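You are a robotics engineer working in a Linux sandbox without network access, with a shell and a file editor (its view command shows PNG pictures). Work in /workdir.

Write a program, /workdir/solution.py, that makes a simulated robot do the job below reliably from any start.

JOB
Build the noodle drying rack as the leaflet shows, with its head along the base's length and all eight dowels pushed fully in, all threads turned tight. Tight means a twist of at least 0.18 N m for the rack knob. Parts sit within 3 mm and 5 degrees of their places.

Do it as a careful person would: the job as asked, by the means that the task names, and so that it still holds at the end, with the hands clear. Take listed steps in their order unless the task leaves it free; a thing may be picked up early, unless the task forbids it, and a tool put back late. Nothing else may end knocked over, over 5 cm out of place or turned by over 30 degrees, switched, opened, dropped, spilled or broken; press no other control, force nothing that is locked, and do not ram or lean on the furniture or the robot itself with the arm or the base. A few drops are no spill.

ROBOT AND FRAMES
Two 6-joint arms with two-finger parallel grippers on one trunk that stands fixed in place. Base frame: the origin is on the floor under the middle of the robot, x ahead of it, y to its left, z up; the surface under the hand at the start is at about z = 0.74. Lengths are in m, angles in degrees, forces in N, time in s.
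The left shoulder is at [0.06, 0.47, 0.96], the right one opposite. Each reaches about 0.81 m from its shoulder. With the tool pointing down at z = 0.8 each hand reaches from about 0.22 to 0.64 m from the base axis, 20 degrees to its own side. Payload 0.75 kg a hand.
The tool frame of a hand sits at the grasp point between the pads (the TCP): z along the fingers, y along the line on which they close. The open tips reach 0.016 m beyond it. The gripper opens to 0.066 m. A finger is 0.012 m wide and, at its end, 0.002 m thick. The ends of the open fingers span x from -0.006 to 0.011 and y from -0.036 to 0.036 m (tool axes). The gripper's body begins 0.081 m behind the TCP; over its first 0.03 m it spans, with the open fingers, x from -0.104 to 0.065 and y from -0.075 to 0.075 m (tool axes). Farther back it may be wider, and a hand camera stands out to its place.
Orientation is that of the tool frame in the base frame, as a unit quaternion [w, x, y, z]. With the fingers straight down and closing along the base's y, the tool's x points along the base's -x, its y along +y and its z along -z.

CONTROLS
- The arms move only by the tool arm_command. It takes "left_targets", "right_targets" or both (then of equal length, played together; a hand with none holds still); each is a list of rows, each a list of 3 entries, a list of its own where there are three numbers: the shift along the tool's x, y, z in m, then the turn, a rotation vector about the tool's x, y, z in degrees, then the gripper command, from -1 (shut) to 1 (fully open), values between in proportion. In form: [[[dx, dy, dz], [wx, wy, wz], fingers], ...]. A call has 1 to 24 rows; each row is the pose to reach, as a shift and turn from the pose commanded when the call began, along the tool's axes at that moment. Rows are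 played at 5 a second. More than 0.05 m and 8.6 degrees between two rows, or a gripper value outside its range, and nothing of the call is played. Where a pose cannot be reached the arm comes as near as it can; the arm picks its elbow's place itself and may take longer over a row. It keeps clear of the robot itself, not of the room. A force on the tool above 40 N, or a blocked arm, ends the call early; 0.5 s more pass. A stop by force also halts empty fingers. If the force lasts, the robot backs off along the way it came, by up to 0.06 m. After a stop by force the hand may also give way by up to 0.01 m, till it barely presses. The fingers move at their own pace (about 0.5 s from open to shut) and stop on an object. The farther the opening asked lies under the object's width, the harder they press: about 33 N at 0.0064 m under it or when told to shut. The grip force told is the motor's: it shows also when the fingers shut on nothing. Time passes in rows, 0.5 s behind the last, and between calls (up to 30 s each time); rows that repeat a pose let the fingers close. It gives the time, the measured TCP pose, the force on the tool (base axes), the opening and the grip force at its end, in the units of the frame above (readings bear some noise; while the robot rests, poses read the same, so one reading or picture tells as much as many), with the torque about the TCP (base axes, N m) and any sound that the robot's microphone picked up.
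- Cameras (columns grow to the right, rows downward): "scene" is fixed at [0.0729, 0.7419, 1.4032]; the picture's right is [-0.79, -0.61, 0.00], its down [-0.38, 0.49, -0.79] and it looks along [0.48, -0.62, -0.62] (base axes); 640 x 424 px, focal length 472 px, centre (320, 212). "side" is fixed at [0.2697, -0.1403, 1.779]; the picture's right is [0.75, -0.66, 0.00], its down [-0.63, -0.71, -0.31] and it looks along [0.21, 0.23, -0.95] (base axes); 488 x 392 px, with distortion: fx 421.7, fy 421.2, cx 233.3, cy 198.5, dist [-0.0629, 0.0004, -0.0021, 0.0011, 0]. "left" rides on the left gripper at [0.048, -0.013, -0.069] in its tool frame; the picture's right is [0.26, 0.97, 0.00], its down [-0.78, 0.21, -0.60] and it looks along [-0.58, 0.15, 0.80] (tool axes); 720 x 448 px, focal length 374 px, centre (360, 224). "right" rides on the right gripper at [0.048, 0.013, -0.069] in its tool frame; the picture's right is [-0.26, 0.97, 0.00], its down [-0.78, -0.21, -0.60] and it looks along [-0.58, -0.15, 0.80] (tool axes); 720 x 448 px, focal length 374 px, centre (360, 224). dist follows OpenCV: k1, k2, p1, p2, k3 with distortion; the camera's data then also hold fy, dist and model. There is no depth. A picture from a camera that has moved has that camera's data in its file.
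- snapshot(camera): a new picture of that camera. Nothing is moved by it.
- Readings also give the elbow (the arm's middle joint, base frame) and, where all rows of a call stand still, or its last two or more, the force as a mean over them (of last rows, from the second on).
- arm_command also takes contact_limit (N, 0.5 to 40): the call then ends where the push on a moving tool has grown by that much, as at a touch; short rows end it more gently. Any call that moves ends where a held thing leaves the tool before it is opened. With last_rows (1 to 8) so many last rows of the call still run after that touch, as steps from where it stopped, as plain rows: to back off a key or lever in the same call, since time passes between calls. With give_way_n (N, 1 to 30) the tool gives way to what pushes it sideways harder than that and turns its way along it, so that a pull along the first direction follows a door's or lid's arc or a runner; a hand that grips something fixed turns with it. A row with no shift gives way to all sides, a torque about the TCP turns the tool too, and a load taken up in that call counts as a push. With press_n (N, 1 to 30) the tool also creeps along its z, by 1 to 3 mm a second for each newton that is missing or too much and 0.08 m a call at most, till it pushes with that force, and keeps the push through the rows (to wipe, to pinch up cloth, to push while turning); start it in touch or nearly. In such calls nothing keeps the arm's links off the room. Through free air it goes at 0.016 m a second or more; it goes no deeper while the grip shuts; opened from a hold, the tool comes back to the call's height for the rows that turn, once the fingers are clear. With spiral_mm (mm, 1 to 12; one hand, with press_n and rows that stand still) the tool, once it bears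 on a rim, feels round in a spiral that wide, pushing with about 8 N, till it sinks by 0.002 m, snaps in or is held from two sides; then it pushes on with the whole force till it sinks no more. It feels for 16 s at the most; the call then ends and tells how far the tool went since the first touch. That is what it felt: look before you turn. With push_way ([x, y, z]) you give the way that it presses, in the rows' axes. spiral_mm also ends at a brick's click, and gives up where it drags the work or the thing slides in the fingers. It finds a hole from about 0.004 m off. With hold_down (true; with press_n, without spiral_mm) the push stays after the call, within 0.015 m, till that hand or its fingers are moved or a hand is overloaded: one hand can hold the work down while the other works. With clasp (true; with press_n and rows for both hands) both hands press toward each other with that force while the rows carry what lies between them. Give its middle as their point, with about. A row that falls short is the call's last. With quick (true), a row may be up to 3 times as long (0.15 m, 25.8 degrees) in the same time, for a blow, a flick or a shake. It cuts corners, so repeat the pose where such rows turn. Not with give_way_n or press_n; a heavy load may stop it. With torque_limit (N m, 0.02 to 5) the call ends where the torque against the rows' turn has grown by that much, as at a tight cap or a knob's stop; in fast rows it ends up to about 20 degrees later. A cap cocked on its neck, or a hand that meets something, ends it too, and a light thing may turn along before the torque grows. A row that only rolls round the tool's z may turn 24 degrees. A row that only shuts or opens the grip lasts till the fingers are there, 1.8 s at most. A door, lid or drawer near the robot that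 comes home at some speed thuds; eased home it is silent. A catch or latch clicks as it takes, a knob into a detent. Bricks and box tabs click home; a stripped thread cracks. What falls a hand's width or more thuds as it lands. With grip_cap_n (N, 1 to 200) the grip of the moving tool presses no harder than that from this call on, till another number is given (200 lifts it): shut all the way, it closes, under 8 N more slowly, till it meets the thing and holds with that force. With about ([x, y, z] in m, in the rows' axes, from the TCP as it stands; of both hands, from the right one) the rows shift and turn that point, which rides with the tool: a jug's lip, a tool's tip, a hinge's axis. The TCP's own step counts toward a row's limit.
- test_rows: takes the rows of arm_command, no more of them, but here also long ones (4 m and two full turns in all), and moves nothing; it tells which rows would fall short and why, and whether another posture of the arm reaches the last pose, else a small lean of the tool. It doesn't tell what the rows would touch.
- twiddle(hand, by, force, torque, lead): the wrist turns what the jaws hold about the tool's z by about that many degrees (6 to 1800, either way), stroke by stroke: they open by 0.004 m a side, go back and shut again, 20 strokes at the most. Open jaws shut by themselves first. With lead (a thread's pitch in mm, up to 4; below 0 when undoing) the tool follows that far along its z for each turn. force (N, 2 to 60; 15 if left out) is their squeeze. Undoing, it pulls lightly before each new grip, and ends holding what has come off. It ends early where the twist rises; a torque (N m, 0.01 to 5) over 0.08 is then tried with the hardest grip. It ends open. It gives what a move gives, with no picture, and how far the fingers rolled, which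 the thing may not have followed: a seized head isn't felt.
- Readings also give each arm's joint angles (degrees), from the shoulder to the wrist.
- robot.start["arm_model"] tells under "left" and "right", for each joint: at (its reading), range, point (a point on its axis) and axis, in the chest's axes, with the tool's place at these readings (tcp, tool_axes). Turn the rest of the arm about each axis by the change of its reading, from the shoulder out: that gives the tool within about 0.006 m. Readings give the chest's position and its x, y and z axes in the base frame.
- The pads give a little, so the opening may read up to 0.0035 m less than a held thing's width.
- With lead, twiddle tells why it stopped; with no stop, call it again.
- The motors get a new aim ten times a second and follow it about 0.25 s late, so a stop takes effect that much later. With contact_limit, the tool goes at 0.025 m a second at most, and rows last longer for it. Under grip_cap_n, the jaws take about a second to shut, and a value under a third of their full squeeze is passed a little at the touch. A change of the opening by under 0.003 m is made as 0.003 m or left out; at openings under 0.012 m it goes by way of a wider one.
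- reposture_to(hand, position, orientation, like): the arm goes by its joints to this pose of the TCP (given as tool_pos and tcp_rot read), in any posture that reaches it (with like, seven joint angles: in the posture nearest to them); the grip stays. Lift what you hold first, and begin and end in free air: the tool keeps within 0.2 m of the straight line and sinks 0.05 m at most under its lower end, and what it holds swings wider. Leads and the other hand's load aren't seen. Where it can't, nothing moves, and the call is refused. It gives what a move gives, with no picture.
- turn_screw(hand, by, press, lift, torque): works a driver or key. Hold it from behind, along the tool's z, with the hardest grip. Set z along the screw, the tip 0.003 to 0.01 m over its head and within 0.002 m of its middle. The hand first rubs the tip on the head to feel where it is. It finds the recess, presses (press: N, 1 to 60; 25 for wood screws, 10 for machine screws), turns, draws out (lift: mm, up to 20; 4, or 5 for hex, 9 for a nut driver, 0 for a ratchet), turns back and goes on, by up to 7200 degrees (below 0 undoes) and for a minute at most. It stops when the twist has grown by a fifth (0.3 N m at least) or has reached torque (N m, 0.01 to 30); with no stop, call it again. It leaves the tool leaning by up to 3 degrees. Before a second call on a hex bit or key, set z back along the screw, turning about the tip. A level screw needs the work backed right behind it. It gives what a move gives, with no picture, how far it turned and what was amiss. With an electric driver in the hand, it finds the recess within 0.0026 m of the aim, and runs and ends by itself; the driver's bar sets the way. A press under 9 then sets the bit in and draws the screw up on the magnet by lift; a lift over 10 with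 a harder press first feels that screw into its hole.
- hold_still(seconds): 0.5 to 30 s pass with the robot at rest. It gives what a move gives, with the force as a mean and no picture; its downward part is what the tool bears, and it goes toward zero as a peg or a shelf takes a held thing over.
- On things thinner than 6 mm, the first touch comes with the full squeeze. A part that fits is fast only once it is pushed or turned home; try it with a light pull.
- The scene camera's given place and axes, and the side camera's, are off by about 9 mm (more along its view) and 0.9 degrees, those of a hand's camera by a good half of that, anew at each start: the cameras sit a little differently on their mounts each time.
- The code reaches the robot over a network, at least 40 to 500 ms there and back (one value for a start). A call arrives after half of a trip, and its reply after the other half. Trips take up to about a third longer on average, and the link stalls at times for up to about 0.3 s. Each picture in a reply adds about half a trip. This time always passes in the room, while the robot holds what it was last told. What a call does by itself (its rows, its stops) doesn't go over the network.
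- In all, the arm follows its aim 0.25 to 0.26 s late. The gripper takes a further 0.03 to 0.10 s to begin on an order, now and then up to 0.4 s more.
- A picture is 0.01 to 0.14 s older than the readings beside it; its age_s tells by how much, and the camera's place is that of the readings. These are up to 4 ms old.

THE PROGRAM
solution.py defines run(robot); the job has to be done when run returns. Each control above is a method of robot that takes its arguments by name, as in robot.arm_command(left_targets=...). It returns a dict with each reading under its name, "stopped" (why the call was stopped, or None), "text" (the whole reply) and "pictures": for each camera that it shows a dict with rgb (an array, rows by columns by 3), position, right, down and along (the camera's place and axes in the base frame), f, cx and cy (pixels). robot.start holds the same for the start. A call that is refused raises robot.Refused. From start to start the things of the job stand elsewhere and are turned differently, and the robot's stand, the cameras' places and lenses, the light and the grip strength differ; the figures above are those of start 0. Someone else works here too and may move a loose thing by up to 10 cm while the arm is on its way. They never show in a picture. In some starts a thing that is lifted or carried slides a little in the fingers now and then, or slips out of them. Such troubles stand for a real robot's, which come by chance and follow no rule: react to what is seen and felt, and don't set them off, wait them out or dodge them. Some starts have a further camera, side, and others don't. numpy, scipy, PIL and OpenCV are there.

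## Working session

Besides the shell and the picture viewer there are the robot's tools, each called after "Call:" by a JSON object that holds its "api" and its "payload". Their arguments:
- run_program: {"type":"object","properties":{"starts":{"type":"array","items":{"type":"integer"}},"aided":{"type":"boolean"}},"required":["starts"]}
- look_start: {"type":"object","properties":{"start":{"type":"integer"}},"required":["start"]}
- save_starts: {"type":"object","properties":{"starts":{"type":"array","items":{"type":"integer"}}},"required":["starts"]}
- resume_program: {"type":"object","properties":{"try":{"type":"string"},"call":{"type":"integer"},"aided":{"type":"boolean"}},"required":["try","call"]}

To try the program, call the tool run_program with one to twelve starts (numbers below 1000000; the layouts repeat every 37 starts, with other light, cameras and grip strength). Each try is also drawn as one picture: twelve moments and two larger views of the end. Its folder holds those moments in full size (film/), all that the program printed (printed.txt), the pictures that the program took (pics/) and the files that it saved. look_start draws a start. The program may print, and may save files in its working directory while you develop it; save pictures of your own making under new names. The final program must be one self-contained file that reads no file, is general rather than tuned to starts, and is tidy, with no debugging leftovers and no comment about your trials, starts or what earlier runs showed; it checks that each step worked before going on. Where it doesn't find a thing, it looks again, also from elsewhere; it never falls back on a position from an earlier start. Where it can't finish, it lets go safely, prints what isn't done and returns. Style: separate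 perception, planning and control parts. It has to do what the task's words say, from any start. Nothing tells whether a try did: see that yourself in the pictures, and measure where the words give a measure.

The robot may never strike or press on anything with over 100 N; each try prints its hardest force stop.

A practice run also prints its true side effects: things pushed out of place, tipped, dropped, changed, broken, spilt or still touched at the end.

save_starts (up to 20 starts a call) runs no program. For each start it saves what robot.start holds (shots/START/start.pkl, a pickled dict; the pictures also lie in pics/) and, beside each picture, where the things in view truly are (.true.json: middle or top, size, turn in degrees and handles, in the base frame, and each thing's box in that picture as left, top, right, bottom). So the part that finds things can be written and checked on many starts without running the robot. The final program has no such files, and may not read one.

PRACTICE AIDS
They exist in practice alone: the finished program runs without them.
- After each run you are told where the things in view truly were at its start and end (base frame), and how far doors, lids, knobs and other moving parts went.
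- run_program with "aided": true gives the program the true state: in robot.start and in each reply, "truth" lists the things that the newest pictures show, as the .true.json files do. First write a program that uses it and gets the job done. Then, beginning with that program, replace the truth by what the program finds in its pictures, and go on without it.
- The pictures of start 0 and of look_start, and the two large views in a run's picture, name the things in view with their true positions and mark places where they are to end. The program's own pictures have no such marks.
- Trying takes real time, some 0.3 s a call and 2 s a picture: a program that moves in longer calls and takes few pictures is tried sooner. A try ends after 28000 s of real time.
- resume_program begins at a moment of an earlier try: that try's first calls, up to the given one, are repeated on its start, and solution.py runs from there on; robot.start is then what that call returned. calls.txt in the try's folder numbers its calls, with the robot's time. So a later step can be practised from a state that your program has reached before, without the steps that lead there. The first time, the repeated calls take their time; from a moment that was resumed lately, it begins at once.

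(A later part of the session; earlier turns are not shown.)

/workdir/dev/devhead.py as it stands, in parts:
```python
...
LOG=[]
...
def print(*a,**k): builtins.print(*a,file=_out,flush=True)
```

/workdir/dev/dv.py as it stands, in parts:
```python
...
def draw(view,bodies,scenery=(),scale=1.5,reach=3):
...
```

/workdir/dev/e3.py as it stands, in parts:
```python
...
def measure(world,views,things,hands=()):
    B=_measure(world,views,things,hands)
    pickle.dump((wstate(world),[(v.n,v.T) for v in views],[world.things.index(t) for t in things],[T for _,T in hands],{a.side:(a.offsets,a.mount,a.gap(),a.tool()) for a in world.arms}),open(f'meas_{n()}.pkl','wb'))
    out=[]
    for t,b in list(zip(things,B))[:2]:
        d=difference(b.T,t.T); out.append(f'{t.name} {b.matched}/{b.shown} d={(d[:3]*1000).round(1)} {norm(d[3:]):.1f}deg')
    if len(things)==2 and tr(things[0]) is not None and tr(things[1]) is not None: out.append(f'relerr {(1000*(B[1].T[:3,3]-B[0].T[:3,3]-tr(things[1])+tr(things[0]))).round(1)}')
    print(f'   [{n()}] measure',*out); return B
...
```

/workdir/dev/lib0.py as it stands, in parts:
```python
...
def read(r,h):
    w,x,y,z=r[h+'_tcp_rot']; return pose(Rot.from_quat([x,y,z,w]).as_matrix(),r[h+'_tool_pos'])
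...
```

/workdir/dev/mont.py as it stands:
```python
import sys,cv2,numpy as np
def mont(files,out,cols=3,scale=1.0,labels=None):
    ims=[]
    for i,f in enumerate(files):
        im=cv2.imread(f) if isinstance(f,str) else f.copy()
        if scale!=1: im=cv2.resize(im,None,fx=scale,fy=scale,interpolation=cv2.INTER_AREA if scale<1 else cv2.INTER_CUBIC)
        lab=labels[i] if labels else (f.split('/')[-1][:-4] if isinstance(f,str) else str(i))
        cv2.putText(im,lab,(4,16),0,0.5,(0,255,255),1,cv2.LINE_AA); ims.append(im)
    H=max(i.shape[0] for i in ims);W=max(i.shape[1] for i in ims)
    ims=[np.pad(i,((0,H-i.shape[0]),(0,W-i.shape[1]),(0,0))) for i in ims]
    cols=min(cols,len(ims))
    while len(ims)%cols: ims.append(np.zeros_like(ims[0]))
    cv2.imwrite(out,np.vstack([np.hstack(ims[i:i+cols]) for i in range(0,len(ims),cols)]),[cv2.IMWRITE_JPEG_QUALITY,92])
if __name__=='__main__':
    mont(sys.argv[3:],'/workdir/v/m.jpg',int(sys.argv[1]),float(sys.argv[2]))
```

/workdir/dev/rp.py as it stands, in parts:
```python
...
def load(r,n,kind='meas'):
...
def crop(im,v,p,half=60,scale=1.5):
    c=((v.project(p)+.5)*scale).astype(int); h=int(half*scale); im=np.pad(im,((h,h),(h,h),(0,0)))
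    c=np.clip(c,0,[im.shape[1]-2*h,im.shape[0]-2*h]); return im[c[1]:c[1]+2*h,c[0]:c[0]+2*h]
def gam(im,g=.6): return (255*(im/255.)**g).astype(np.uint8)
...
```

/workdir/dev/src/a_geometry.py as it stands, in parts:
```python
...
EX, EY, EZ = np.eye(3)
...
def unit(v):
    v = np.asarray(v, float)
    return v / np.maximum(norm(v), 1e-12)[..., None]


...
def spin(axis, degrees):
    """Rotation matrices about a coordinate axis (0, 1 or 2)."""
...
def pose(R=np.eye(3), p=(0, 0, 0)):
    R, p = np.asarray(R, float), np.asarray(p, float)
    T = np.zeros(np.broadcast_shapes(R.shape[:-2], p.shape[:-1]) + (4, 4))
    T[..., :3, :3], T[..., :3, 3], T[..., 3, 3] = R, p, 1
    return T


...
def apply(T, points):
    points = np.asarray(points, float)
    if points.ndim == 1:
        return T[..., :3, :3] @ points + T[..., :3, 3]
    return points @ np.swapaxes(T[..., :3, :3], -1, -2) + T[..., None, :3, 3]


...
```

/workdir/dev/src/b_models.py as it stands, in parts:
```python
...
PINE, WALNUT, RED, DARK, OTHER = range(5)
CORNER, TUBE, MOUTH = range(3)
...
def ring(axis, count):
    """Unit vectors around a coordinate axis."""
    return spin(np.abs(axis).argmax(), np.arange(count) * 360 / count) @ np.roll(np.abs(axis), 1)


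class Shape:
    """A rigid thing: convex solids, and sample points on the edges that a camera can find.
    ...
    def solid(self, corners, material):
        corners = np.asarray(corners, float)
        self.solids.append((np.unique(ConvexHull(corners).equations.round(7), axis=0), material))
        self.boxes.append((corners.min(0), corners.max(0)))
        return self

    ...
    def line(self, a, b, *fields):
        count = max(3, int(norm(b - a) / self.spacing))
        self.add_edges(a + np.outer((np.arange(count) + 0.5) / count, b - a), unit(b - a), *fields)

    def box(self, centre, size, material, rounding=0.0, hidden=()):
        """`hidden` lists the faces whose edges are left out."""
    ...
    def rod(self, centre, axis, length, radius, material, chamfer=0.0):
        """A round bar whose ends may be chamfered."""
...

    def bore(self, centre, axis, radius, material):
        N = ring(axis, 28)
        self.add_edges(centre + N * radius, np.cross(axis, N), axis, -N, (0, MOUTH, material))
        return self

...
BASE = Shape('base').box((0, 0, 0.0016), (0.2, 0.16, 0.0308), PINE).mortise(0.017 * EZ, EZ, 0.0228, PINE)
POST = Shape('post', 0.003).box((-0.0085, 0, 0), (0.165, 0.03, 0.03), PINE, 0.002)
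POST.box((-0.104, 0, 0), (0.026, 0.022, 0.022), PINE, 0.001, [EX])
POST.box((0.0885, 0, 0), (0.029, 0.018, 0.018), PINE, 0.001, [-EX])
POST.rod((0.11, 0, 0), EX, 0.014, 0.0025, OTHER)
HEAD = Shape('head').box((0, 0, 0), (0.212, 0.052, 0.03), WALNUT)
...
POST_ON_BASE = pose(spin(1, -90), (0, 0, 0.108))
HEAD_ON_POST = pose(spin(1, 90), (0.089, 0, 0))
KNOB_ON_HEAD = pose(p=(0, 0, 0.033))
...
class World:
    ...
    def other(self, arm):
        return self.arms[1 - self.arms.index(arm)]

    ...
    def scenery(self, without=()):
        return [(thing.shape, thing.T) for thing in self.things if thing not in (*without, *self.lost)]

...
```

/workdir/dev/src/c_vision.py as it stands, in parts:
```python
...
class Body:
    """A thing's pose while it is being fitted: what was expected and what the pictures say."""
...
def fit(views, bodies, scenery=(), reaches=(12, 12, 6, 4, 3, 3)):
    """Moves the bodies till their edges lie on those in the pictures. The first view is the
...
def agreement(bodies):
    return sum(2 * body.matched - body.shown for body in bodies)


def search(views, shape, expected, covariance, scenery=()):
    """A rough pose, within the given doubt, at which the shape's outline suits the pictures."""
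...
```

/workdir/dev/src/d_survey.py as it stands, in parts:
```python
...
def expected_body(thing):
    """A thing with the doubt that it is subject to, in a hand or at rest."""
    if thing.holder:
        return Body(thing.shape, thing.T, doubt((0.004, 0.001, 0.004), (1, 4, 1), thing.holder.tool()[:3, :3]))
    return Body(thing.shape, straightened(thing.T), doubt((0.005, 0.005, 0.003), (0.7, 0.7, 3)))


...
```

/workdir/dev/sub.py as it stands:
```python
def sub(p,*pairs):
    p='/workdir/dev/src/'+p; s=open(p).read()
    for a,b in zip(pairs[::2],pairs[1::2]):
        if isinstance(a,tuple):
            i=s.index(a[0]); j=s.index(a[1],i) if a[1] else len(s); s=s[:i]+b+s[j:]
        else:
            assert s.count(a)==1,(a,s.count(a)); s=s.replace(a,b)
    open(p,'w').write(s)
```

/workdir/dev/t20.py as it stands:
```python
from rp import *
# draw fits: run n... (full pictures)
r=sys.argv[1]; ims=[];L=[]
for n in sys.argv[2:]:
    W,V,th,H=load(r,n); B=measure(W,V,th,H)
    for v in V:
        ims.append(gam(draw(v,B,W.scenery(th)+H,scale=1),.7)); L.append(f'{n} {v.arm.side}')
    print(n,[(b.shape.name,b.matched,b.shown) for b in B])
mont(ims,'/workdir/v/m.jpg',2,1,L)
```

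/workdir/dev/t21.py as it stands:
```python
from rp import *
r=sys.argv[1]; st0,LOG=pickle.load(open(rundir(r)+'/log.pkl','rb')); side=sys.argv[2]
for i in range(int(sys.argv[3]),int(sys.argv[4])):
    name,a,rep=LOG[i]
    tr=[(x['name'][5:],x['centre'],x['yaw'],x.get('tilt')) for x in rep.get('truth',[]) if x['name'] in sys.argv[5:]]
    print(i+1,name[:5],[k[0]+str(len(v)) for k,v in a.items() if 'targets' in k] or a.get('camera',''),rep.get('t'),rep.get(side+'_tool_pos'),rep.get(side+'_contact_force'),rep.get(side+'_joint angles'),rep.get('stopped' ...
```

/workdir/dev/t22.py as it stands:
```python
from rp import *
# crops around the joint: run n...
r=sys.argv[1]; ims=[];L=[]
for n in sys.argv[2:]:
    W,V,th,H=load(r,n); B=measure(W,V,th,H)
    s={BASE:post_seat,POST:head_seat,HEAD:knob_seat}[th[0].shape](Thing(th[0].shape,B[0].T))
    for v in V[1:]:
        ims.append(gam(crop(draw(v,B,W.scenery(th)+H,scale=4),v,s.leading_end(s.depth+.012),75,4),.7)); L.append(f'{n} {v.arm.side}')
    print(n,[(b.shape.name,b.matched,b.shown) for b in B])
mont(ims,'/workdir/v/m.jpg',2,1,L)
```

```bash
cd /workdir/runs; ls 032_start1 | grep -v '^view_\|^meas_\|^state_'; cut -c1-300 032_start1/printed.txt; tail -3 032_start1/calls.txt | cut -c1-200; for s in 7 9 11 14; do echo "--- $s"; sed -n '/== 2/,/== 5/p' 032_start$s/out.txt | cut -c1-230; done
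```

```text
calls.txt
film
film.png
find_50.pkl
log.pkl
out.txt
pics
printed.txt
solution.py
calls 585 real 1158 dowel 4 into the left side: the dowel missed its hole | The rack is built. |
583 1411.4 s arm_command
584 1411.8 s snapshot
585 1416.6 s arm_command
--- 7
== 2 the post into the base call 52 t=111.7 real 131
   [55] measure post 80/84 d=[ 0.9 -1.6  0.9] 0.1deg
   [52-59] take post left cost 1.2 gap 0.0293
   [67] measure base 90/242 d=[ -1.1 -12.2   2.2] 4.2deg post 159/208 d=[-0.1 -0.2 -0.8] 0.3deg
the post into the base: the base is not where it was
   [73] find_missing: still {}
   [80] measure base 239/246 d=[-1.1 -0.5  1. ] 0.1deg post 176/206 d=[ 0.9 -0.4  0.5] 0.7deg relerr [ 0.7  0.2 -0.5]
   [73-80] present [44.52  3.63]
   [86-87] advance True want 19 got [18.55  1.56]
   [87-88] advance True want -3 got [-0.61  1.54]
   [93] measure base 102/114 d=[-0.8  0.1  0.1] 0.3deg post 153/169 d=[-0.4  0.9 -0.3] 1.8deg relerr [ 0.9 -0.8 -0.9]
   [93-93] inspect [-0.95  1.52]
== 3 the base within reach call 93 t=213.8 real 203
   [97] measure head 95/95 d=[-0.4  0.4  0.6] 0.1deg
   [93-101] take head right cost 0.7 gap 0.0515
   [93-107] set_aside head [ 0.35 -0.36  0.76]
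the base within reach: there is no free spot for the knob
the base within reach: there is no free spot for the knob
the base within reach: there is no free spot for the knob
the base within reach: there is no free spot for the knob
the base within reach: there is no free spot for the knob
Not done: the base within reach and all that follows it.
--- 9
== 2 the post into the base call 50 t=113.3 real 120
   [53] measure post 43/46 d=[ 0.2 -0.5  0.1] 0.1deg
   [50-59] take post left cost 1.3 gap 0.0293
   [67] measure base 193/226 d=[-1.  -0.2  0.1] 0.3deg post 219/222 d=[ 1.   0.  -1.3] 0.6deg relerr [0.7 1.2 1.1]
   [59-67] present [43.1   2.54]
   [72-73] advance True want 19 got [20.32  0.62]
   [73-74] advance True want -3 got [0.57 0.38]
   [79] measure base 96/109 d=[ 0.8 -1.  -0.1] 0.2deg post 180/187 d=[ 1.7 -0.4  0.4] 1.0deg relerr [0.8 0.5 1.1]
   [79-79] inspect [1.09 1.04]
== 3 the base within reach call 79 t=187.2 real 170
   [84] measure post 103/110 d=[1.5 3.4 2.2] 0.2deg base 57/57 d=[-0.6  0.4 -0.1] 0.2deg relerr [-2.3 -2.7 -2.3]
   drag end [ 1.93 -0.09  0.72] [('rack base', [0.368, -0.039, 0.757], -90.0, 0), ('rack post', [0.366, -0.041, 0.866], 0.0, 2)]
   [105] measure base 335/358 d=[0.2 1.8 0.1] 0.6deg post 38/39 d=[1.  1.4 0.2] 0.7deg relerr [ 0.8 -0.3  0.1]
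   [79-105] slide right [ 0.37 -0.04] 0 -> [ 0.37 -0.04] -0
== 4 the head onto the post call 105 t=254.8 real 216
   [107] measure head 98/98 d=[-0.   0.8  0.3] 0.0deg
   [105-112] take head right cost 0.7 gap 0.0519
   [119] measure post 89/90 d=[ 0.8 -0.2  1.3] 0.6deg head 134/382 d=[-0.2  0.3 -0.7] 17.7deg
the head onto the post: the head is not seen well in the hand
   [126] measure post 72/97 d=[ 1.   0.6 -0. ] 0.2deg head 166/351 d=[-6.2  0.3 -2.7] 18.4deg
the head onto the post: the head is not seen well in the hand
   [133] measure post 75/99 d=[ 0.  -0.3  0.4] 0.2deg head 167/342 d=[-6.1  0.3 -2.7] 18.7deg
the head onto the post: the head is not seen well in the hand
   [140] measure post 79/98 d=[-0.  -0.4 -0. ] 0.0deg head 171/349 d=[-5.7  0.2 -2.7] 19.1deg
the head onto the post: the head is not seen well in the hand
   [147] measure post 73/95 d=[-0.2  0.2  0.2] 0.2deg head 171/334 d=[-5.9  0.3 -2.8] 19.6deg
the head onto the post: the head is not seen well in the hand
   [148-154] set_aside head [ 0.35 -0.3   0.76]
Not done: the head onto the post and all that follows it.
--- 11
== 2 the post into the base call 49 t=108.0 real 124
   [52] measure post 45/48 d=[ 0.7 -0.9 -0. ] 0.1deg
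   [49-56] take post left cost 1.7 gap 0.0293
   [64] measure base 253/269 d=[ 0.5  0.7 -0.8] 0.1deg post 188/203 d=[ 0.2 -0.7 -0.2] 2.2deg relerr [ 0.6 -0.   0.2]
   [56-64] present [43.18  1.54]
      wiggle 0.002 sank 17.8
   [67-69] advance True want 19 got [6.74 1.05]
   [69-70] advance True want -3 got [0.66 1.  ]
   [75] measure base 110/128 d=[-0.8  0.   0.2] 0.2deg post 125/137 d=[-0.8  0.5 -0.4] 0.4deg relerr [ 0.8 -0.3  0.1]
   [75-75] inspect [0.06 0.87]
== 3 the base within reach call 75 t=180.4 real 174
   [79] measure head 97/97 d=[0.1 0.  1.1] 0.1deg
   [75-85] take head right cost 0.8 gap 0.0515
   [75-91] set_aside head [ 0.4  -0.42  0.76]
   [93] measure knob 46/56 d=[ 1.2 -0.2  0.5] 0.2deg
the base within reach: the fingers did not close on the part
   [106] find_missing: still {}
   [109] measure knob 48/58 d=[-0.7  2.6  0.1] 0.2deg
   [106-113] take knob right cost 0.2 gap 0.0338
   [106-121] set_aside knob [0.3  0.   0.75]
   [123] measure post 100/110 d=[ 0.9 -0.2  1. ] 0.2deg base 56/59 d=[-0.2 -0.2 -0.2] 0.1deg relerr [-1.1  0.2 -1.3]
   drag end [-0.87  1.39 -0.21] [('rack base', [0.402, -0.152, 0.757], 120.0, 0), ('rack post', [0.399, -0.152, 0.866], -150.0, 1)]
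   [147] measure base 258/294 d=[ 4.9 -8.5 -0.7] 3.2deg post 196/203 d=[ 5.2 -8.7  0.8] 4.5deg relerr [-0.7 -0.3  1.5]
   [121-147] slide right [ 0.4  -0.14] -153 -> [ 0.41 -0.15] -150
== 4 the head onto the post call 147 t=353.2 real 279
   [149] measure head 98/98 d=[-0.3 -0.2  1.1] 0.3deg
   TEXT 154 ['stopped in row 6 (right hand): the held thing left the tool; the commanded pose is now the measured one']
   [155] STOP a move was stopped: stopped in row 6 (right hand): the held thing left the tool; the commanded pose is now the measured one
the head onto the post: a move was stopped: stopped in row 6 (right hand): the held thing left the tool; the commanded pose is now the measured one
the head onto the post: the head slipped out of the right hand
   [160] find_missing: still {}
   [163] measure head 97/97 d=[-0.2  0.8  1.2] 0.1deg
   [160-168] take head right cost 0.6 gap 0.0514
   [174] measure post 111/114 d=[0.3 0.  1.6] 0.6deg head 415/431 d=[-1.2 -0.4 -4.9] 0.2deg relerr [-0.  -0.7 -0.5]
   [168-174] present [52.46  2.37]
   [180-181] advance True want 22 got [22.72  0.36]
   [181-182] advance True want -3 got [0.28 0.49]
   [187] measure post 19/19 d=[-0.6  0.3  0. ] 1.0deg head 279/296 d=[0.1 0.2 0.6] 0.2deg relerr [ 0.3 -0.3 -0.1]
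   [187-187] inspect [0.87 1.32]
== 5 the knob onto the stud call 187 t=437.2 real 332
--- 14
== 2 the post into the base call 51 t=125.7 real 120
   [54] measure post 74/78 d=[-0.9  1.7  1. ] 0.2deg
   [51-61] take post left cost 0.7 gap 0.0294
   [69] measure base 256/301 d=[-1.6 -0.7  1.3] 0.3deg post 184/201 d=[ 0.2  0.2 -0.7] 0.3deg relerr [-0.4  0.3  0.7]
   [61-69] present [43.67  5.88]
   [79-80] advance True want 19 got [20.88  2.18]
      wiggle 0.002 sank 9.7
   [80-82] advance True want -3 got [1.87 2.82]
   [87] measure base 118/139 d=[ 1.3 -0.9 -1.5] 0.3deg post 151/166 d=[-0.1  2.2  0. ] 2.1deg relerr [-1.1  1.2  3.4]
   [87-87] inspect [3.37 1.12]
the post into the base: the post is not in its place
   [91] measure post 73/79 d=[-1.6  0.3  1. ] 0.4deg
   [87-97] take post left cost 0.1 gap 0.0295
   [104] measure base 204/257 d=[-0.7 -0.1  0.8] 0.2deg post 180/200 d=[ 0.5 -0.2 -0.9] 1.4deg relerr [-1.2  0.3  3.6]
   [97-104] present [46.61  2.4 ]
   [106-107] advance True want 19 got [20.78  0.85]
      wiggle 0.002 sank 0.4
      wiggle 0.004 sank 0.3
      wiggle 0.006 sank 1.0
   [107-111] advance True want -3 got [1.59 1.83]
   [116] measure base 95/114 d=[-0.7  4.1 -0.8] 0.8deg post 148/167 d=[-0.8  2.7  0.5] 2.6deg relerr [-1.2  0.3  2.8]
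   [116-116] inspect [2.85 1.31]
== 3 the base within reach call 116 t=294.1 real 241
   [120] measure post 86/100 d=[-3.6  2.9  1.1] 0.5deg base 47/47 d=[ 0.3 -2.   2.1] 0.6deg relerr [ 3.8 -4.9  0.9]
   drag end [3.97 1.65 3.02] [('rack base', [0.384, -0.07, 0.757], -72.0, 0), ('rack post', [0.383, -0.073, 0.868], -72.0, 2)]
   [144] measure base 284/289 d=[ 2.7  3.4 -1.2] 1.1deg post 85/97 d=[0.5 3.6 0.5] 1.2deg relerr [-2.2  0.3  1.7]
   [116-144] slide left [ 0.39 -0.07] 18 -> [ 0.39 -0.07] 18
== 4 the head onto the post call 144 t=363.8 real 283
   [147] measure head 3/100 d=[-0.2 -0.5 -0.2] 0.2deg
the head onto the post: the head is not where it was
   [152] find_missing: still {}
   [155] measure head 63/75 d=[2.1 0.1 1.4] 0.2deg
   [152-161] take head right cost 1.9 gap 0.0516
   [169] measure post 98/106 d=[-1.5 -1.2  0.7] 1.1deg head 420/446 d=[-0.9 -2.2 -0.8] 0.7deg relerr [-0.5 -0.7 -0.4]
   [161-169] present [55.63  0.79]
   [174-175] advance True want 22 got [23.38  0.85]
   [175-176] advance True want -3 got [0.83 1.39]
   [181] measure post 17/17 d=[-0.3 -0.3 -0. ] 0.6deg head 276/295 d=[-2.1 -0.9 -1.3] 0.6deg relerr [-0.4 -0.1 -1.5]
   [181-181] inspect [-0.47  0.4 ]
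== 5 the knob onto the stud call 181 t=454.6 real 341
```

```bash
cd /workdir/dev; export OMP_NUM_THREADS=1 OPENBLAS_NUM_THREADS=1
python - <<'E'
s=open('dv.py').read()
s+='''
def measured(W,V,th,H):
    """measure, leaving the views where the best fit put them"""
    g=measure.__globals__; f=g['fit']; keep={}
    class Spy(Body):
        made=[]
        def __init__(s,shape,*a): Body.__init__(s,shape,*a); Spy.made.append(s)
    def spy(views,bodies,*a,**k):
        Spy.made=[]; g['Body']=Spy
        try: out=f(views,bodies,*a,**k)
        finally: g['Body']=Body0
        keep[id(out[0])]=[b.T for b in Spy.made]; return out
    Body0=g['Body']; g['fit']=spy
    try: B=measure(W,V,th,H)
    finally: g['fit']=f
    for v,T in zip(V,keep[id(B[0])]): v.T=T
    return B
'''
s=s.replace("def __init__(s,shape,*a): Body.__init__(s,shape,*a)","def __init__(s,shape,*a): Body0.__init__(s,shape,*a)")
open('dv.py','w').write(s)
for f in('t20.py','t22.py'):
    t=open(f).read().replace('B=measure(','B=measured('); open(f,'w').write(t)
E
python t20.py 32:14 87 104
```

```text
87 [('base', np.int64(120), np.int64(139)), ('post', np.int64(152), np.int64(166))]
104 [('base', np.int64(204), np.int64(257)), ('post', np.int64(179), np.int64(200))]
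```

View /workdir/v/m.jpg

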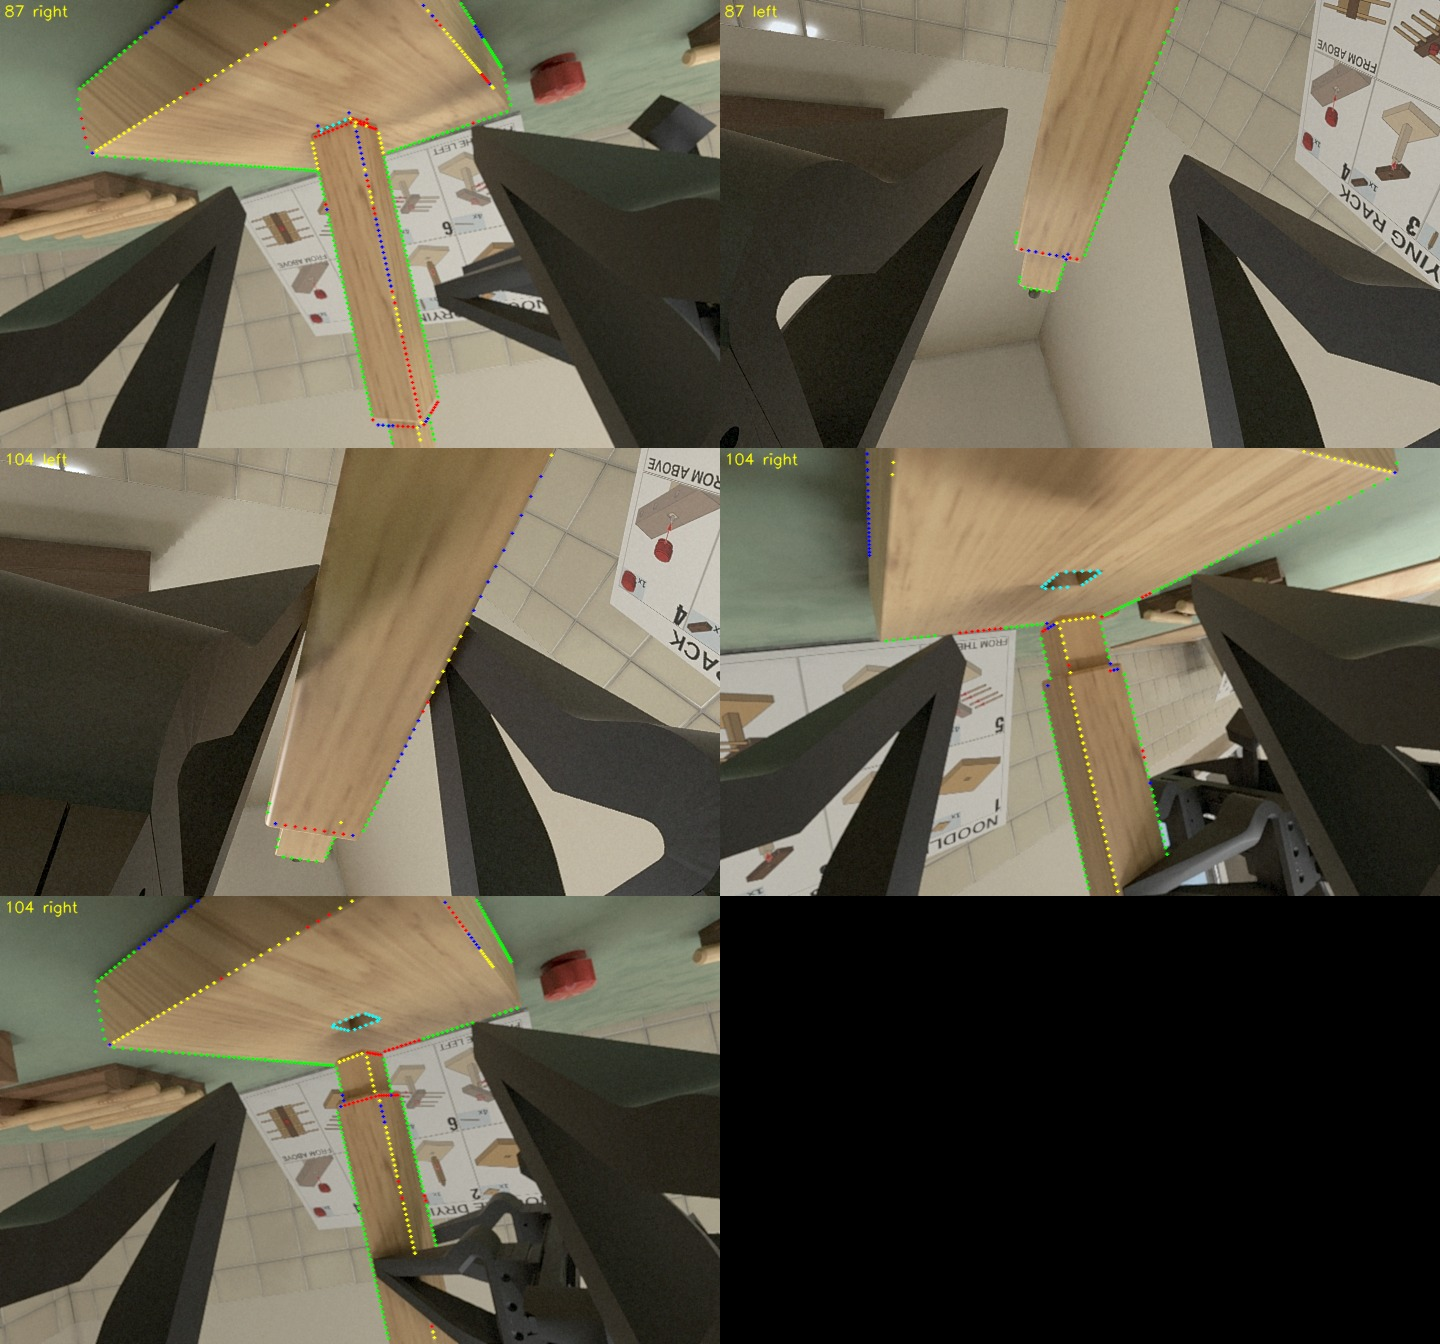

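```bash
cd /workdir/dev; export OMP_NUM_THREADS=1 OPENBLAS_NUM_THREADS=1
cat > t25.py <<'E'
from rp import *
import re
ims=[];L=[]
for r,n,vi,x in eval(sys.argv[1]):
    W,V,th,H=load(r,n); B=measured(W,V,th,H); b=[b for b in B if b.shape is POST][0]; v=V[vi]
    ims.append(gam(crop(draw(v,B,W.scenery(th)+H,scale=4),v,apply(b.T,x*EX),50,4),.8)); L.append(f'{r} {n}')
mont(ims,'/workdir/v/m.jpg',3,1,L)
E
python t25.py "[('32:14',87,1,.09),('32:14',104,1,-.1),('32:14',104,2,-.1),('32:14',169,1,.09),('32:14',169,2,.09),('32:11',174,1,.09)]"
```

```text
(no output)
```

View /workdir/v/m.jpg

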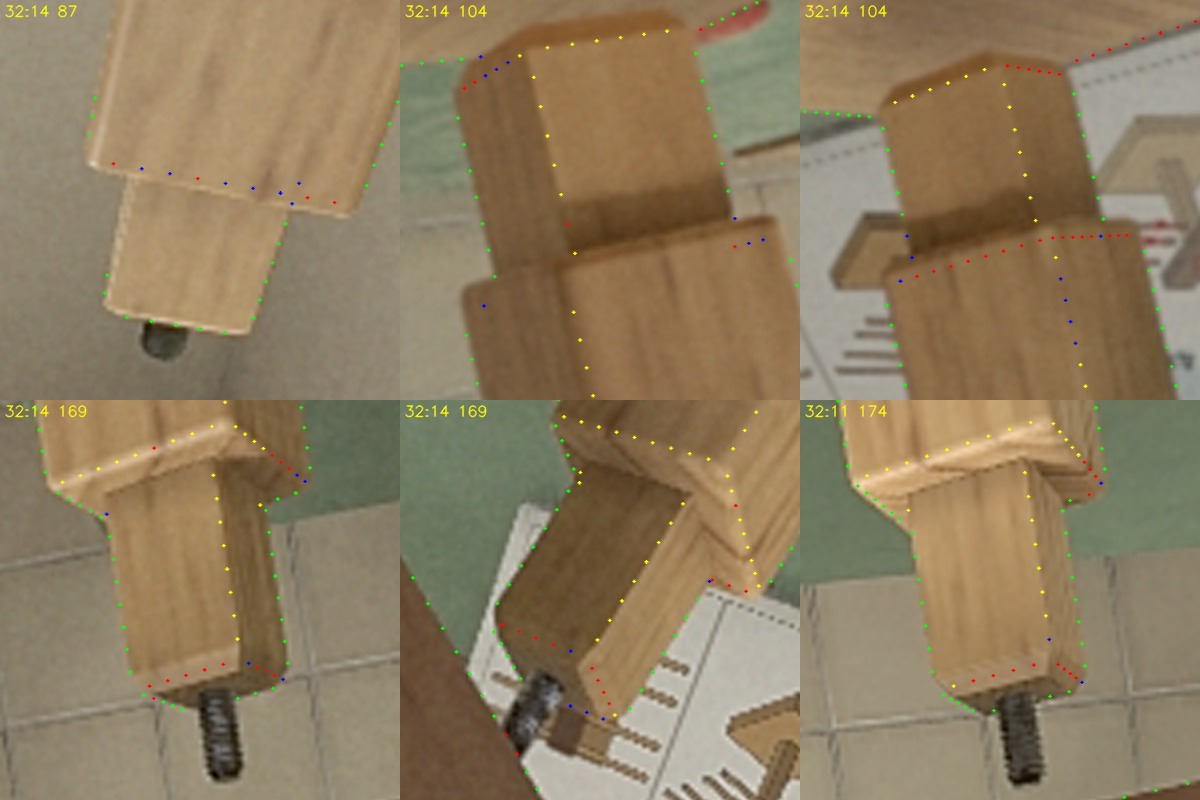

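```bash
cd /workdir/dev; export OMP_NUM_THREADS=1 OPENBLAS_NUM_THREADS=1
python - <<'E'
from sub import sub
sub('b_models.py',"    def bore(self",'''    def tenon(self, root, end, side, material, chamfer=0.002):
        """A square peg along x with a chamfered end."""
        out, kind, corners = np.sign(end - root) * EX, (0, CORNER, material), []
        root, shoulder, end = root * EX, end * EX - chamfer * out, end * EX
        for n in ring(EX, 4):
            t, slope = np.cross(EX, n), unit(n + out)
            corners += [root + (n + t) * side / 2, shoulder + (n + t) * side / 2, end + (n + t) * (side / 2 - chamfer)]
            self.line(*corners[-3:-1], n, t, kind)
            self.line(corners[-2], corners[-2] - t * side, n, slope, kind)
            self.line(corners[-1], corners[-1] - t * (side - 2 * chamfer), slope, out, kind)
        return self.solid(corners, material)

    def bore(self''')
E
cat > t24.py <<'E'
from rp import *
from multiprocessing import Pool
TN={'base':'rack base','post':'rack post','head':'rack head','knob':'rack knob'}
J=[]
import re
for d in sorted(glob.glob('/workdir/runs/032_*')):
    r='32:'+d.split('start')[1]; st0,LOG=pickle.load(open(d+'/log.pkl','rb'))
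    for m in re.finditer(r'\[(\d+)\] measure (base|post) \S+ d=\S*.*?deg (post|head) .*relerr',open(d+'/out.txt').read()):
        n=int(m[1]); T=[x for _,_,q in LOG[n-3:n][::-1] for x in q.get('truth',[])]
        g=lambda k:np.array([x for x in T if x['name']==TN[k]][0]['centre'])
        ws=pickle.load(open(f'{d}/meas_{n}.pkl','rb')); nv=len(ws[1])
        if nv==3 or ws[0][ws[2][1]][4]==0: J.append((r,n,g(m[3])-g(m[2]),m[3]+str(nv)))
def one(a):
    (r,n,d,k),(rp,lo,hi,end,ch)=a
    p=Shape('post',.003).box(((lo+hi)/2,0,0),(hi-lo,.03,.03),PINE,rp)
    if ch: p.tenon(lo,-.117,.022,PINE,ch).tenon(hi,end,.018,PINE,ch)
    else: p.box((-0.104,0,0),(.026,.022,.022),PINE,.001,[EX]); p.box((.0885,0,0),(.029,.018,.018),PINE,.001,[-EX])
    p.rod((.11,0,0),EX,.014,.0025,OTHER); POST.__dict__.update(p.__dict__)
    W,V,th,H=load(r,n); B=measure(W,V,th,H); b=[b for b in B if b.shape is POST][0]
    return np.r_[1000*(B[1].T[:3,3]-B[0].T[:3,3]-d),b.matched/b.shown]
P=Pool(2)
for v in eval(sys.argv[1]):
    E=np.array(P.map(one,[(j,v) for j in J])); print(v)
    for k in sorted({j[3] for j in J}):
        e=E[[j[3]==k for j in J]]; print('   ',k,len(e),'mean',e.mean(0).round(2),'sd',e.std(0)[:3].round(2),'max',np.abs(e[:,2]).max().round(1))
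E
time python t24.py '[(.002,-.091,.074,.103,0),(.002,-.091,.075,.104,.002),(.002,-.091,.075,.105,.002),(.0015,-.091,.075,.104,.0025)]'
```

```text
(0.002, -0.091, 0.074, 0.103, 0)
    head2 10 mean [ 0.22 -0.05 -0.71  0.89] sd [0.67 0.72 0.81] max 1.9
    head3 10 mean [-0.05 -0.09 -0.23  0.87] sd [0.4  0.6  0.35] max 0.6
    post2 13 mean [ 0.64 -0.37  0.89  0.9 ] sd [1.14 1.4  1.08] max 3.1
    post3 13 mean [-0.01  0.02  0.48  0.9 ] sd [0.63 0.53 1.22] max 3.6
(0.002, -0.091, 0.075, 0.104, 0.002)
    head2 10 mean [ 0.2  -0.02 -0.71  0.89] sd [0.89 0.75 0.92] max 2.5
    head3 10 mean [-0.06 -0.19  0.34  0.9 ] sd [0.41 0.6  0.32] max 1.0
    post2 13 mean [ 0.68 -0.36  0.91  0.92] sd [1.11 1.34 1.4 ] max 4.2
    post3 13 mean [0.03 0.02 0.41 0.91] sd [0.57 0.52 1.67] max 5.0
(0.002, -0.091, 0.075, 0.105, 0.002)
    head2 10 mean [ 0.05 -0.07 -0.36  0.89] sd [0.94 0.83 0.66] max 1.2
    head3 10 mean [-0.06 -0.13  0.96  0.87] sd [0.43 0.61 0.5 ] max 1.8
    post2 13 mean [ 0.77 -0.36  0.75  0.9 ] sd [1.16 1.36 1.18] max 3.9
    post3 13 mean [0.08 0.01 0.19 0.91] sd [0.56 0.53 1.31] max 3.3
(0.0015, -0.091, 0.075, 0.104, 0.0025)
    head2 10 mean [ 0.44  0.23 -0.79  0.88] sd [0.6  0.89 0.9 ] max 2.2
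    head3 10 mean [-0.04 -0.22  0.35  0.89] sd [0.44 0.64 0.39] max 1.0
    post2 13 mean [ 1.16 -0.04  1.    0.91] sd [1.12 1.16 1.34] max 4.1
    post3 13 mean [0.19 0.25 0.44 0.9 ] sd [0.74 0.66 1.9 ] max 5.9
real	1m13.985s
user	2m18.580s
sys	0m2.439s
```

```bash
cd /workdir/dev; export OMP_NUM_THREADS=1 OPENBLAS_NUM_THREADS=1
python - <<'E'
from sub import sub
sub('b_models.py',('POST = Shape(','POST.rod('),'''POST = Shape('post', 0.003).box((-0.008, 0, 0), (0.166, 0.03, 0.03), PINE, 0.002)
POST.tenon(-0.091, -0.117, 0.022, PINE).tenon(0.075, 0.104, 0.018, PINE)
''',"HEAD_ON_POST = pose(spin(1, 90), (0.089, 0, 0))","HEAD_ON_POST = pose(spin(1, 90), (0.09, 0, 0))")
E
cat > t26.py <<'E'
exec(open('t24.py').read().split('def one')[0])
def one(a):
    r,n,d,k=a
    world,views,things,hands=load(r,n)
    scenery = world.scenery(things) + list(hands)
    direct, searched = ([expected_body(thing) for thing in things] for _ in range(2))
    e=lambda B:(1000*(B[1].T[2,3]-B[0].T[2,3]-d[2])).round(1)
    e0=e(direct)
    for body in searched[:2]:
        others = [(other.shape, other.T) for other in searched if other is not body]
        body.T = search(views, body.shape, body.T, 2 * body.covariance, scenery + others)
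    e1=e(searched)
    for B in (direct,searched): fit(views, B, scenery, (20, 12, 8, 6, 4, 3, 3))
    return f'{r} {n} {k} prior {e0} direct {e(direct)} {agreement(direct)} search {e1} -> {e(searched)} {agreement(searched)} sd {np.sqrt(searched[1].covariance[2,2])*1000:.2f}'
for l in Pool(2).map(one,[j for j in J if j[3][0]=='p']): print(l)
E
python t26.py
```

```text
32:1 65 post3 prior -0.8 direct -0.0 456 search 0.5 -> -0.0 456 sd 0.78
32:1 76 post2 prior 0.7 direct 0.3 275 search 3.2 -> 0.3 275 sd 0.37
32:10 64 post3 prior 2.8 direct 0.5 338 search 1.1 -> -0.8 352 sd 0.77
32:10 77 post2 prior 0.3 direct 0.6 209 search 2.6 -> 0.6 205 sd 0.56
32:11 64 post3 prior -0.4 direct 1.0 415 search 0.8 -> 1.0 415 sd 0.90
32:11 75 post2 prior 0.7 direct 0.0 200 search 1.2 -> 0.0 198 sd 0.66
32:12 65 post3 prior -0.1 direct -3.0 367 search -2.0 -> -3.0 365 sd 1.29
32:12 77 post2 prior -1.4 direct 0.2 266 search -5.2 -> 0.2 266 sd 0.35
32:13 69 post3 prior -0.4 direct 0.8 390 search 1.3 -> 0.8 392 sd 1.09
32:13 80 post2 prior 0.7 direct -0.1 268 search 1.8 -> -0.1 268 sd 0.46
32:14 69 post3 prior 2.7 direct 0.4 378 search 1.1 -> 0.4 378 sd 1.10
32:14 87 post2 prior 1.9 direct 4.0 237 search 5.3 -> 4.0 237 sd 0.75
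32:14 104 post3 prior 5.3 direct 5.0 289 search 1.4 -> 5.0 289 sd 1.64
32:14 116 post2 prior 1.6 direct 4.2 216 search 7.1 -> 4.2 213 sd 0.75
32:4 63 post3 prior -0.2 direct 0.2 460 search 1.3 -> 0.2 460 sd 1.00
32:4 71 post2 prior 0.5 direct 0.3 312 search 1.6 -> 0.3 312 sd 0.34
32:5 64 post3 prior 0.9 direct 0.5 415 search 1.7 -> 0.5 415 sd 1.05
32:5 73 post2 prior 0.9 direct 0.3 204 search 6.4 -> 0.2 206 sd 0.38
32:6 72 post3 prior 0.4 direct 0.4 363 search 0.8 -> 0.4 363 sd 1.04
32:6 82 post2 prior 0.6 direct 0.8 156 search 0.8 -> 0.8 156 sd 0.95
32:7 80 post3 prior 0.0 direct -0.5 362 search 1.8 -> -0.5 364 sd 1.15
32:7 93 post2 prior -0.6 direct 0.8 224 search 1.9 -> 0.8 222 sd 0.49
32:8 66 post3 prior -0.3 direct 0.4 341 search 1.2 -> 0.4 343 sd 0.96
32:8 78 post2 prior 0.4 direct 0.3 178 search -0.5 -> 0.1 176 sd 1.63
32:9 67 post3 prior 2.5 direct 0.9 367 search 1.3 -> 0.9 367 sd 1.03
32:9 79 post2 prior 0.6 direct 0.1 254 search 2.3 -> 0.1 256 sd 0.35
```

```bash
cd /workdir/dev; export OMP_NUM_THREADS=1 OPENBLAS_NUM_THREADS=1
python t21.py 32:9 right 106 120 'rack head' | cut -c1-220;  python t21.py 32:9 right 146 155 'rack head' | cut -c1-220; python t20.py 32:9 119
```

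```text
107 snaps right None None None None  [('head', [0.386, -0.288, 0.755], 0.0, 0)]
108 arm_c ['r10'] 263.4 [0.3829, -0.2909, 0.7899] [-1.5, -0.8, 1.0] [24.5, 20.8, 0.0, 119.9, 14.5, 35.5, -70.7]  
109 arm_c ['r5'] 265.2 [0.3858, -0.2912, 0.7912] [-0.7, -1.0, 0.7] [24.3, 21.0, 0.0, 119.3, 14.2, 36.1, -70.6]  
110 arm_c ['r10'] 267.9 [0.3856, -0.2846, 0.7612] [0.7, -0.2, 0.7] [25.2, 26.0, 0.0, 118.8, 16.2, 31.6, -72.3]  
111 arm_c ['r3'] 269.4 [0.3858, -0.2846, 0.7612] [-0.4, -1.1, -0.2] [25.2, 26.0, 0.0, 118.8, 16.2, 31.5, -72.1]  
112 arm_c ['r9'] 271.9 [0.3846, -0.2865, 0.8197] [0.7, -0.4, -4.9] [25.0, 17.1, 0.0, 118.0, 12.6, 41.3, -67.8]  
113 arm_c ['r20'] 276.6 [0.3672, -0.0361, 1.0189] [-5.2, -7.4, -6.0] [58.2, 32.7, 0.0, 50.6, -9.4, 90.7, 64.2]  
114 arm_c ['l24'] 282.2 [0.3674, -0.0359, 1.0193] [-3.7, -3.5, -2.7] [58.2, 32.8, 0.0, 50.5, -9.3, 90.7, 64.2]  
115 arm_c ['l1'] 283.1 [0.3675, -0.0359, 1.0193] [-3.1, -4.7, -3.8] [58.2, 32.8, 0.0, 50.5, -9.3, 90.8, 64.2]  
116 snaps left None None None None  [('head', [0.291, -0.039, 0.986], -89.0, 18)]
117 arm_c ['l23'] 288.8 [0.3676, -0.0359, 1.0193] [-2.1, -2.7, -3.7] [58.2, 32.8, 0.0, 50.4, -9.3, 90.8, 64.2]  
118 snaps left None None None None  [('head', [0.291, -0.039, 0.986], -89.0, 18)]
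119 snaps right None None None None  [('head', [0.291, -0.039, 0.986], -89.0, 18)]
120 arm_c ['r5'] 292.0 [0.3705, -0.0375, 1.0227] [-5.2, -8.6, -5.8] [57.8, 33.0, 0.0, 49.4, -9.3, 91.5, 63.3]  
147 snaps right None None None None  [('head', [0.294, -0.041, 0.988], -89.0, 20)]
148 arm_c ['l22'] 350.9 [0.3702, -0.0368, 1.0232] [-0.6, 0.5, -0.3] [57.9, 33.2, 0.0, 49.0, -9.4, 91.8, 63.5]  
149 arm_c ['r23'] 356.4 [0.353, -0.295, 0.8222] [-0.3, -0.1, 0.0] [26.0, 12.1, 0.0, 125.6, 13.5, 38.1, -68.5]  
150 arm_c ['r9'] 358.9 [0.3504, -0.2943, 0.7734] [-0.4, -0.8, -2.0] [26.4, 19.9, 0.0, 127.1, 16.8, 29.2, -72.5]  
151 arm_c ['r10'] 361.6 [0.3503, -0.2956, 0.7613] [-6.2, -2.6, 13.1] [26.0, 21.9, 0.0, 127.4, 18.9, 27.0, -74.9]  
152 arm_c ['r3'] 362.9 [0.3505, -0.2956, 0.7614] [2.5, 0.4, -2.1] [26.0, 21.9, 0.0, 127.4, 19.0, 27.0, -74.9]  
153 arm_c ['r3'] 364.4 [0.3505, -0.2957, 0.7614] [2.7, 1.0, -0.8] [26.0, 21.9, 0.0, 127.4, 18.9, 27.0, -74.9]  
154 arm_c ['r9'] 366.9 [0.3522, -0.3066, 0.8193] [5.0, 1.6, -4.5] [24.1, 11.6, 0.0, 127.3, 14.3, 37.0, -70.8]  
155 arm_c ['r18'] 371.2 [0.3318, -0.508, 1.1157] [4.2, -0.1, 2.8] [-7.1, -25.2, 0.0, 105.3, -1.3, 84.6, 7.6]  
119 [('post', np.int64(73), np.int64(73)), ('head', np.int64(131), np.int64(382))]
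```

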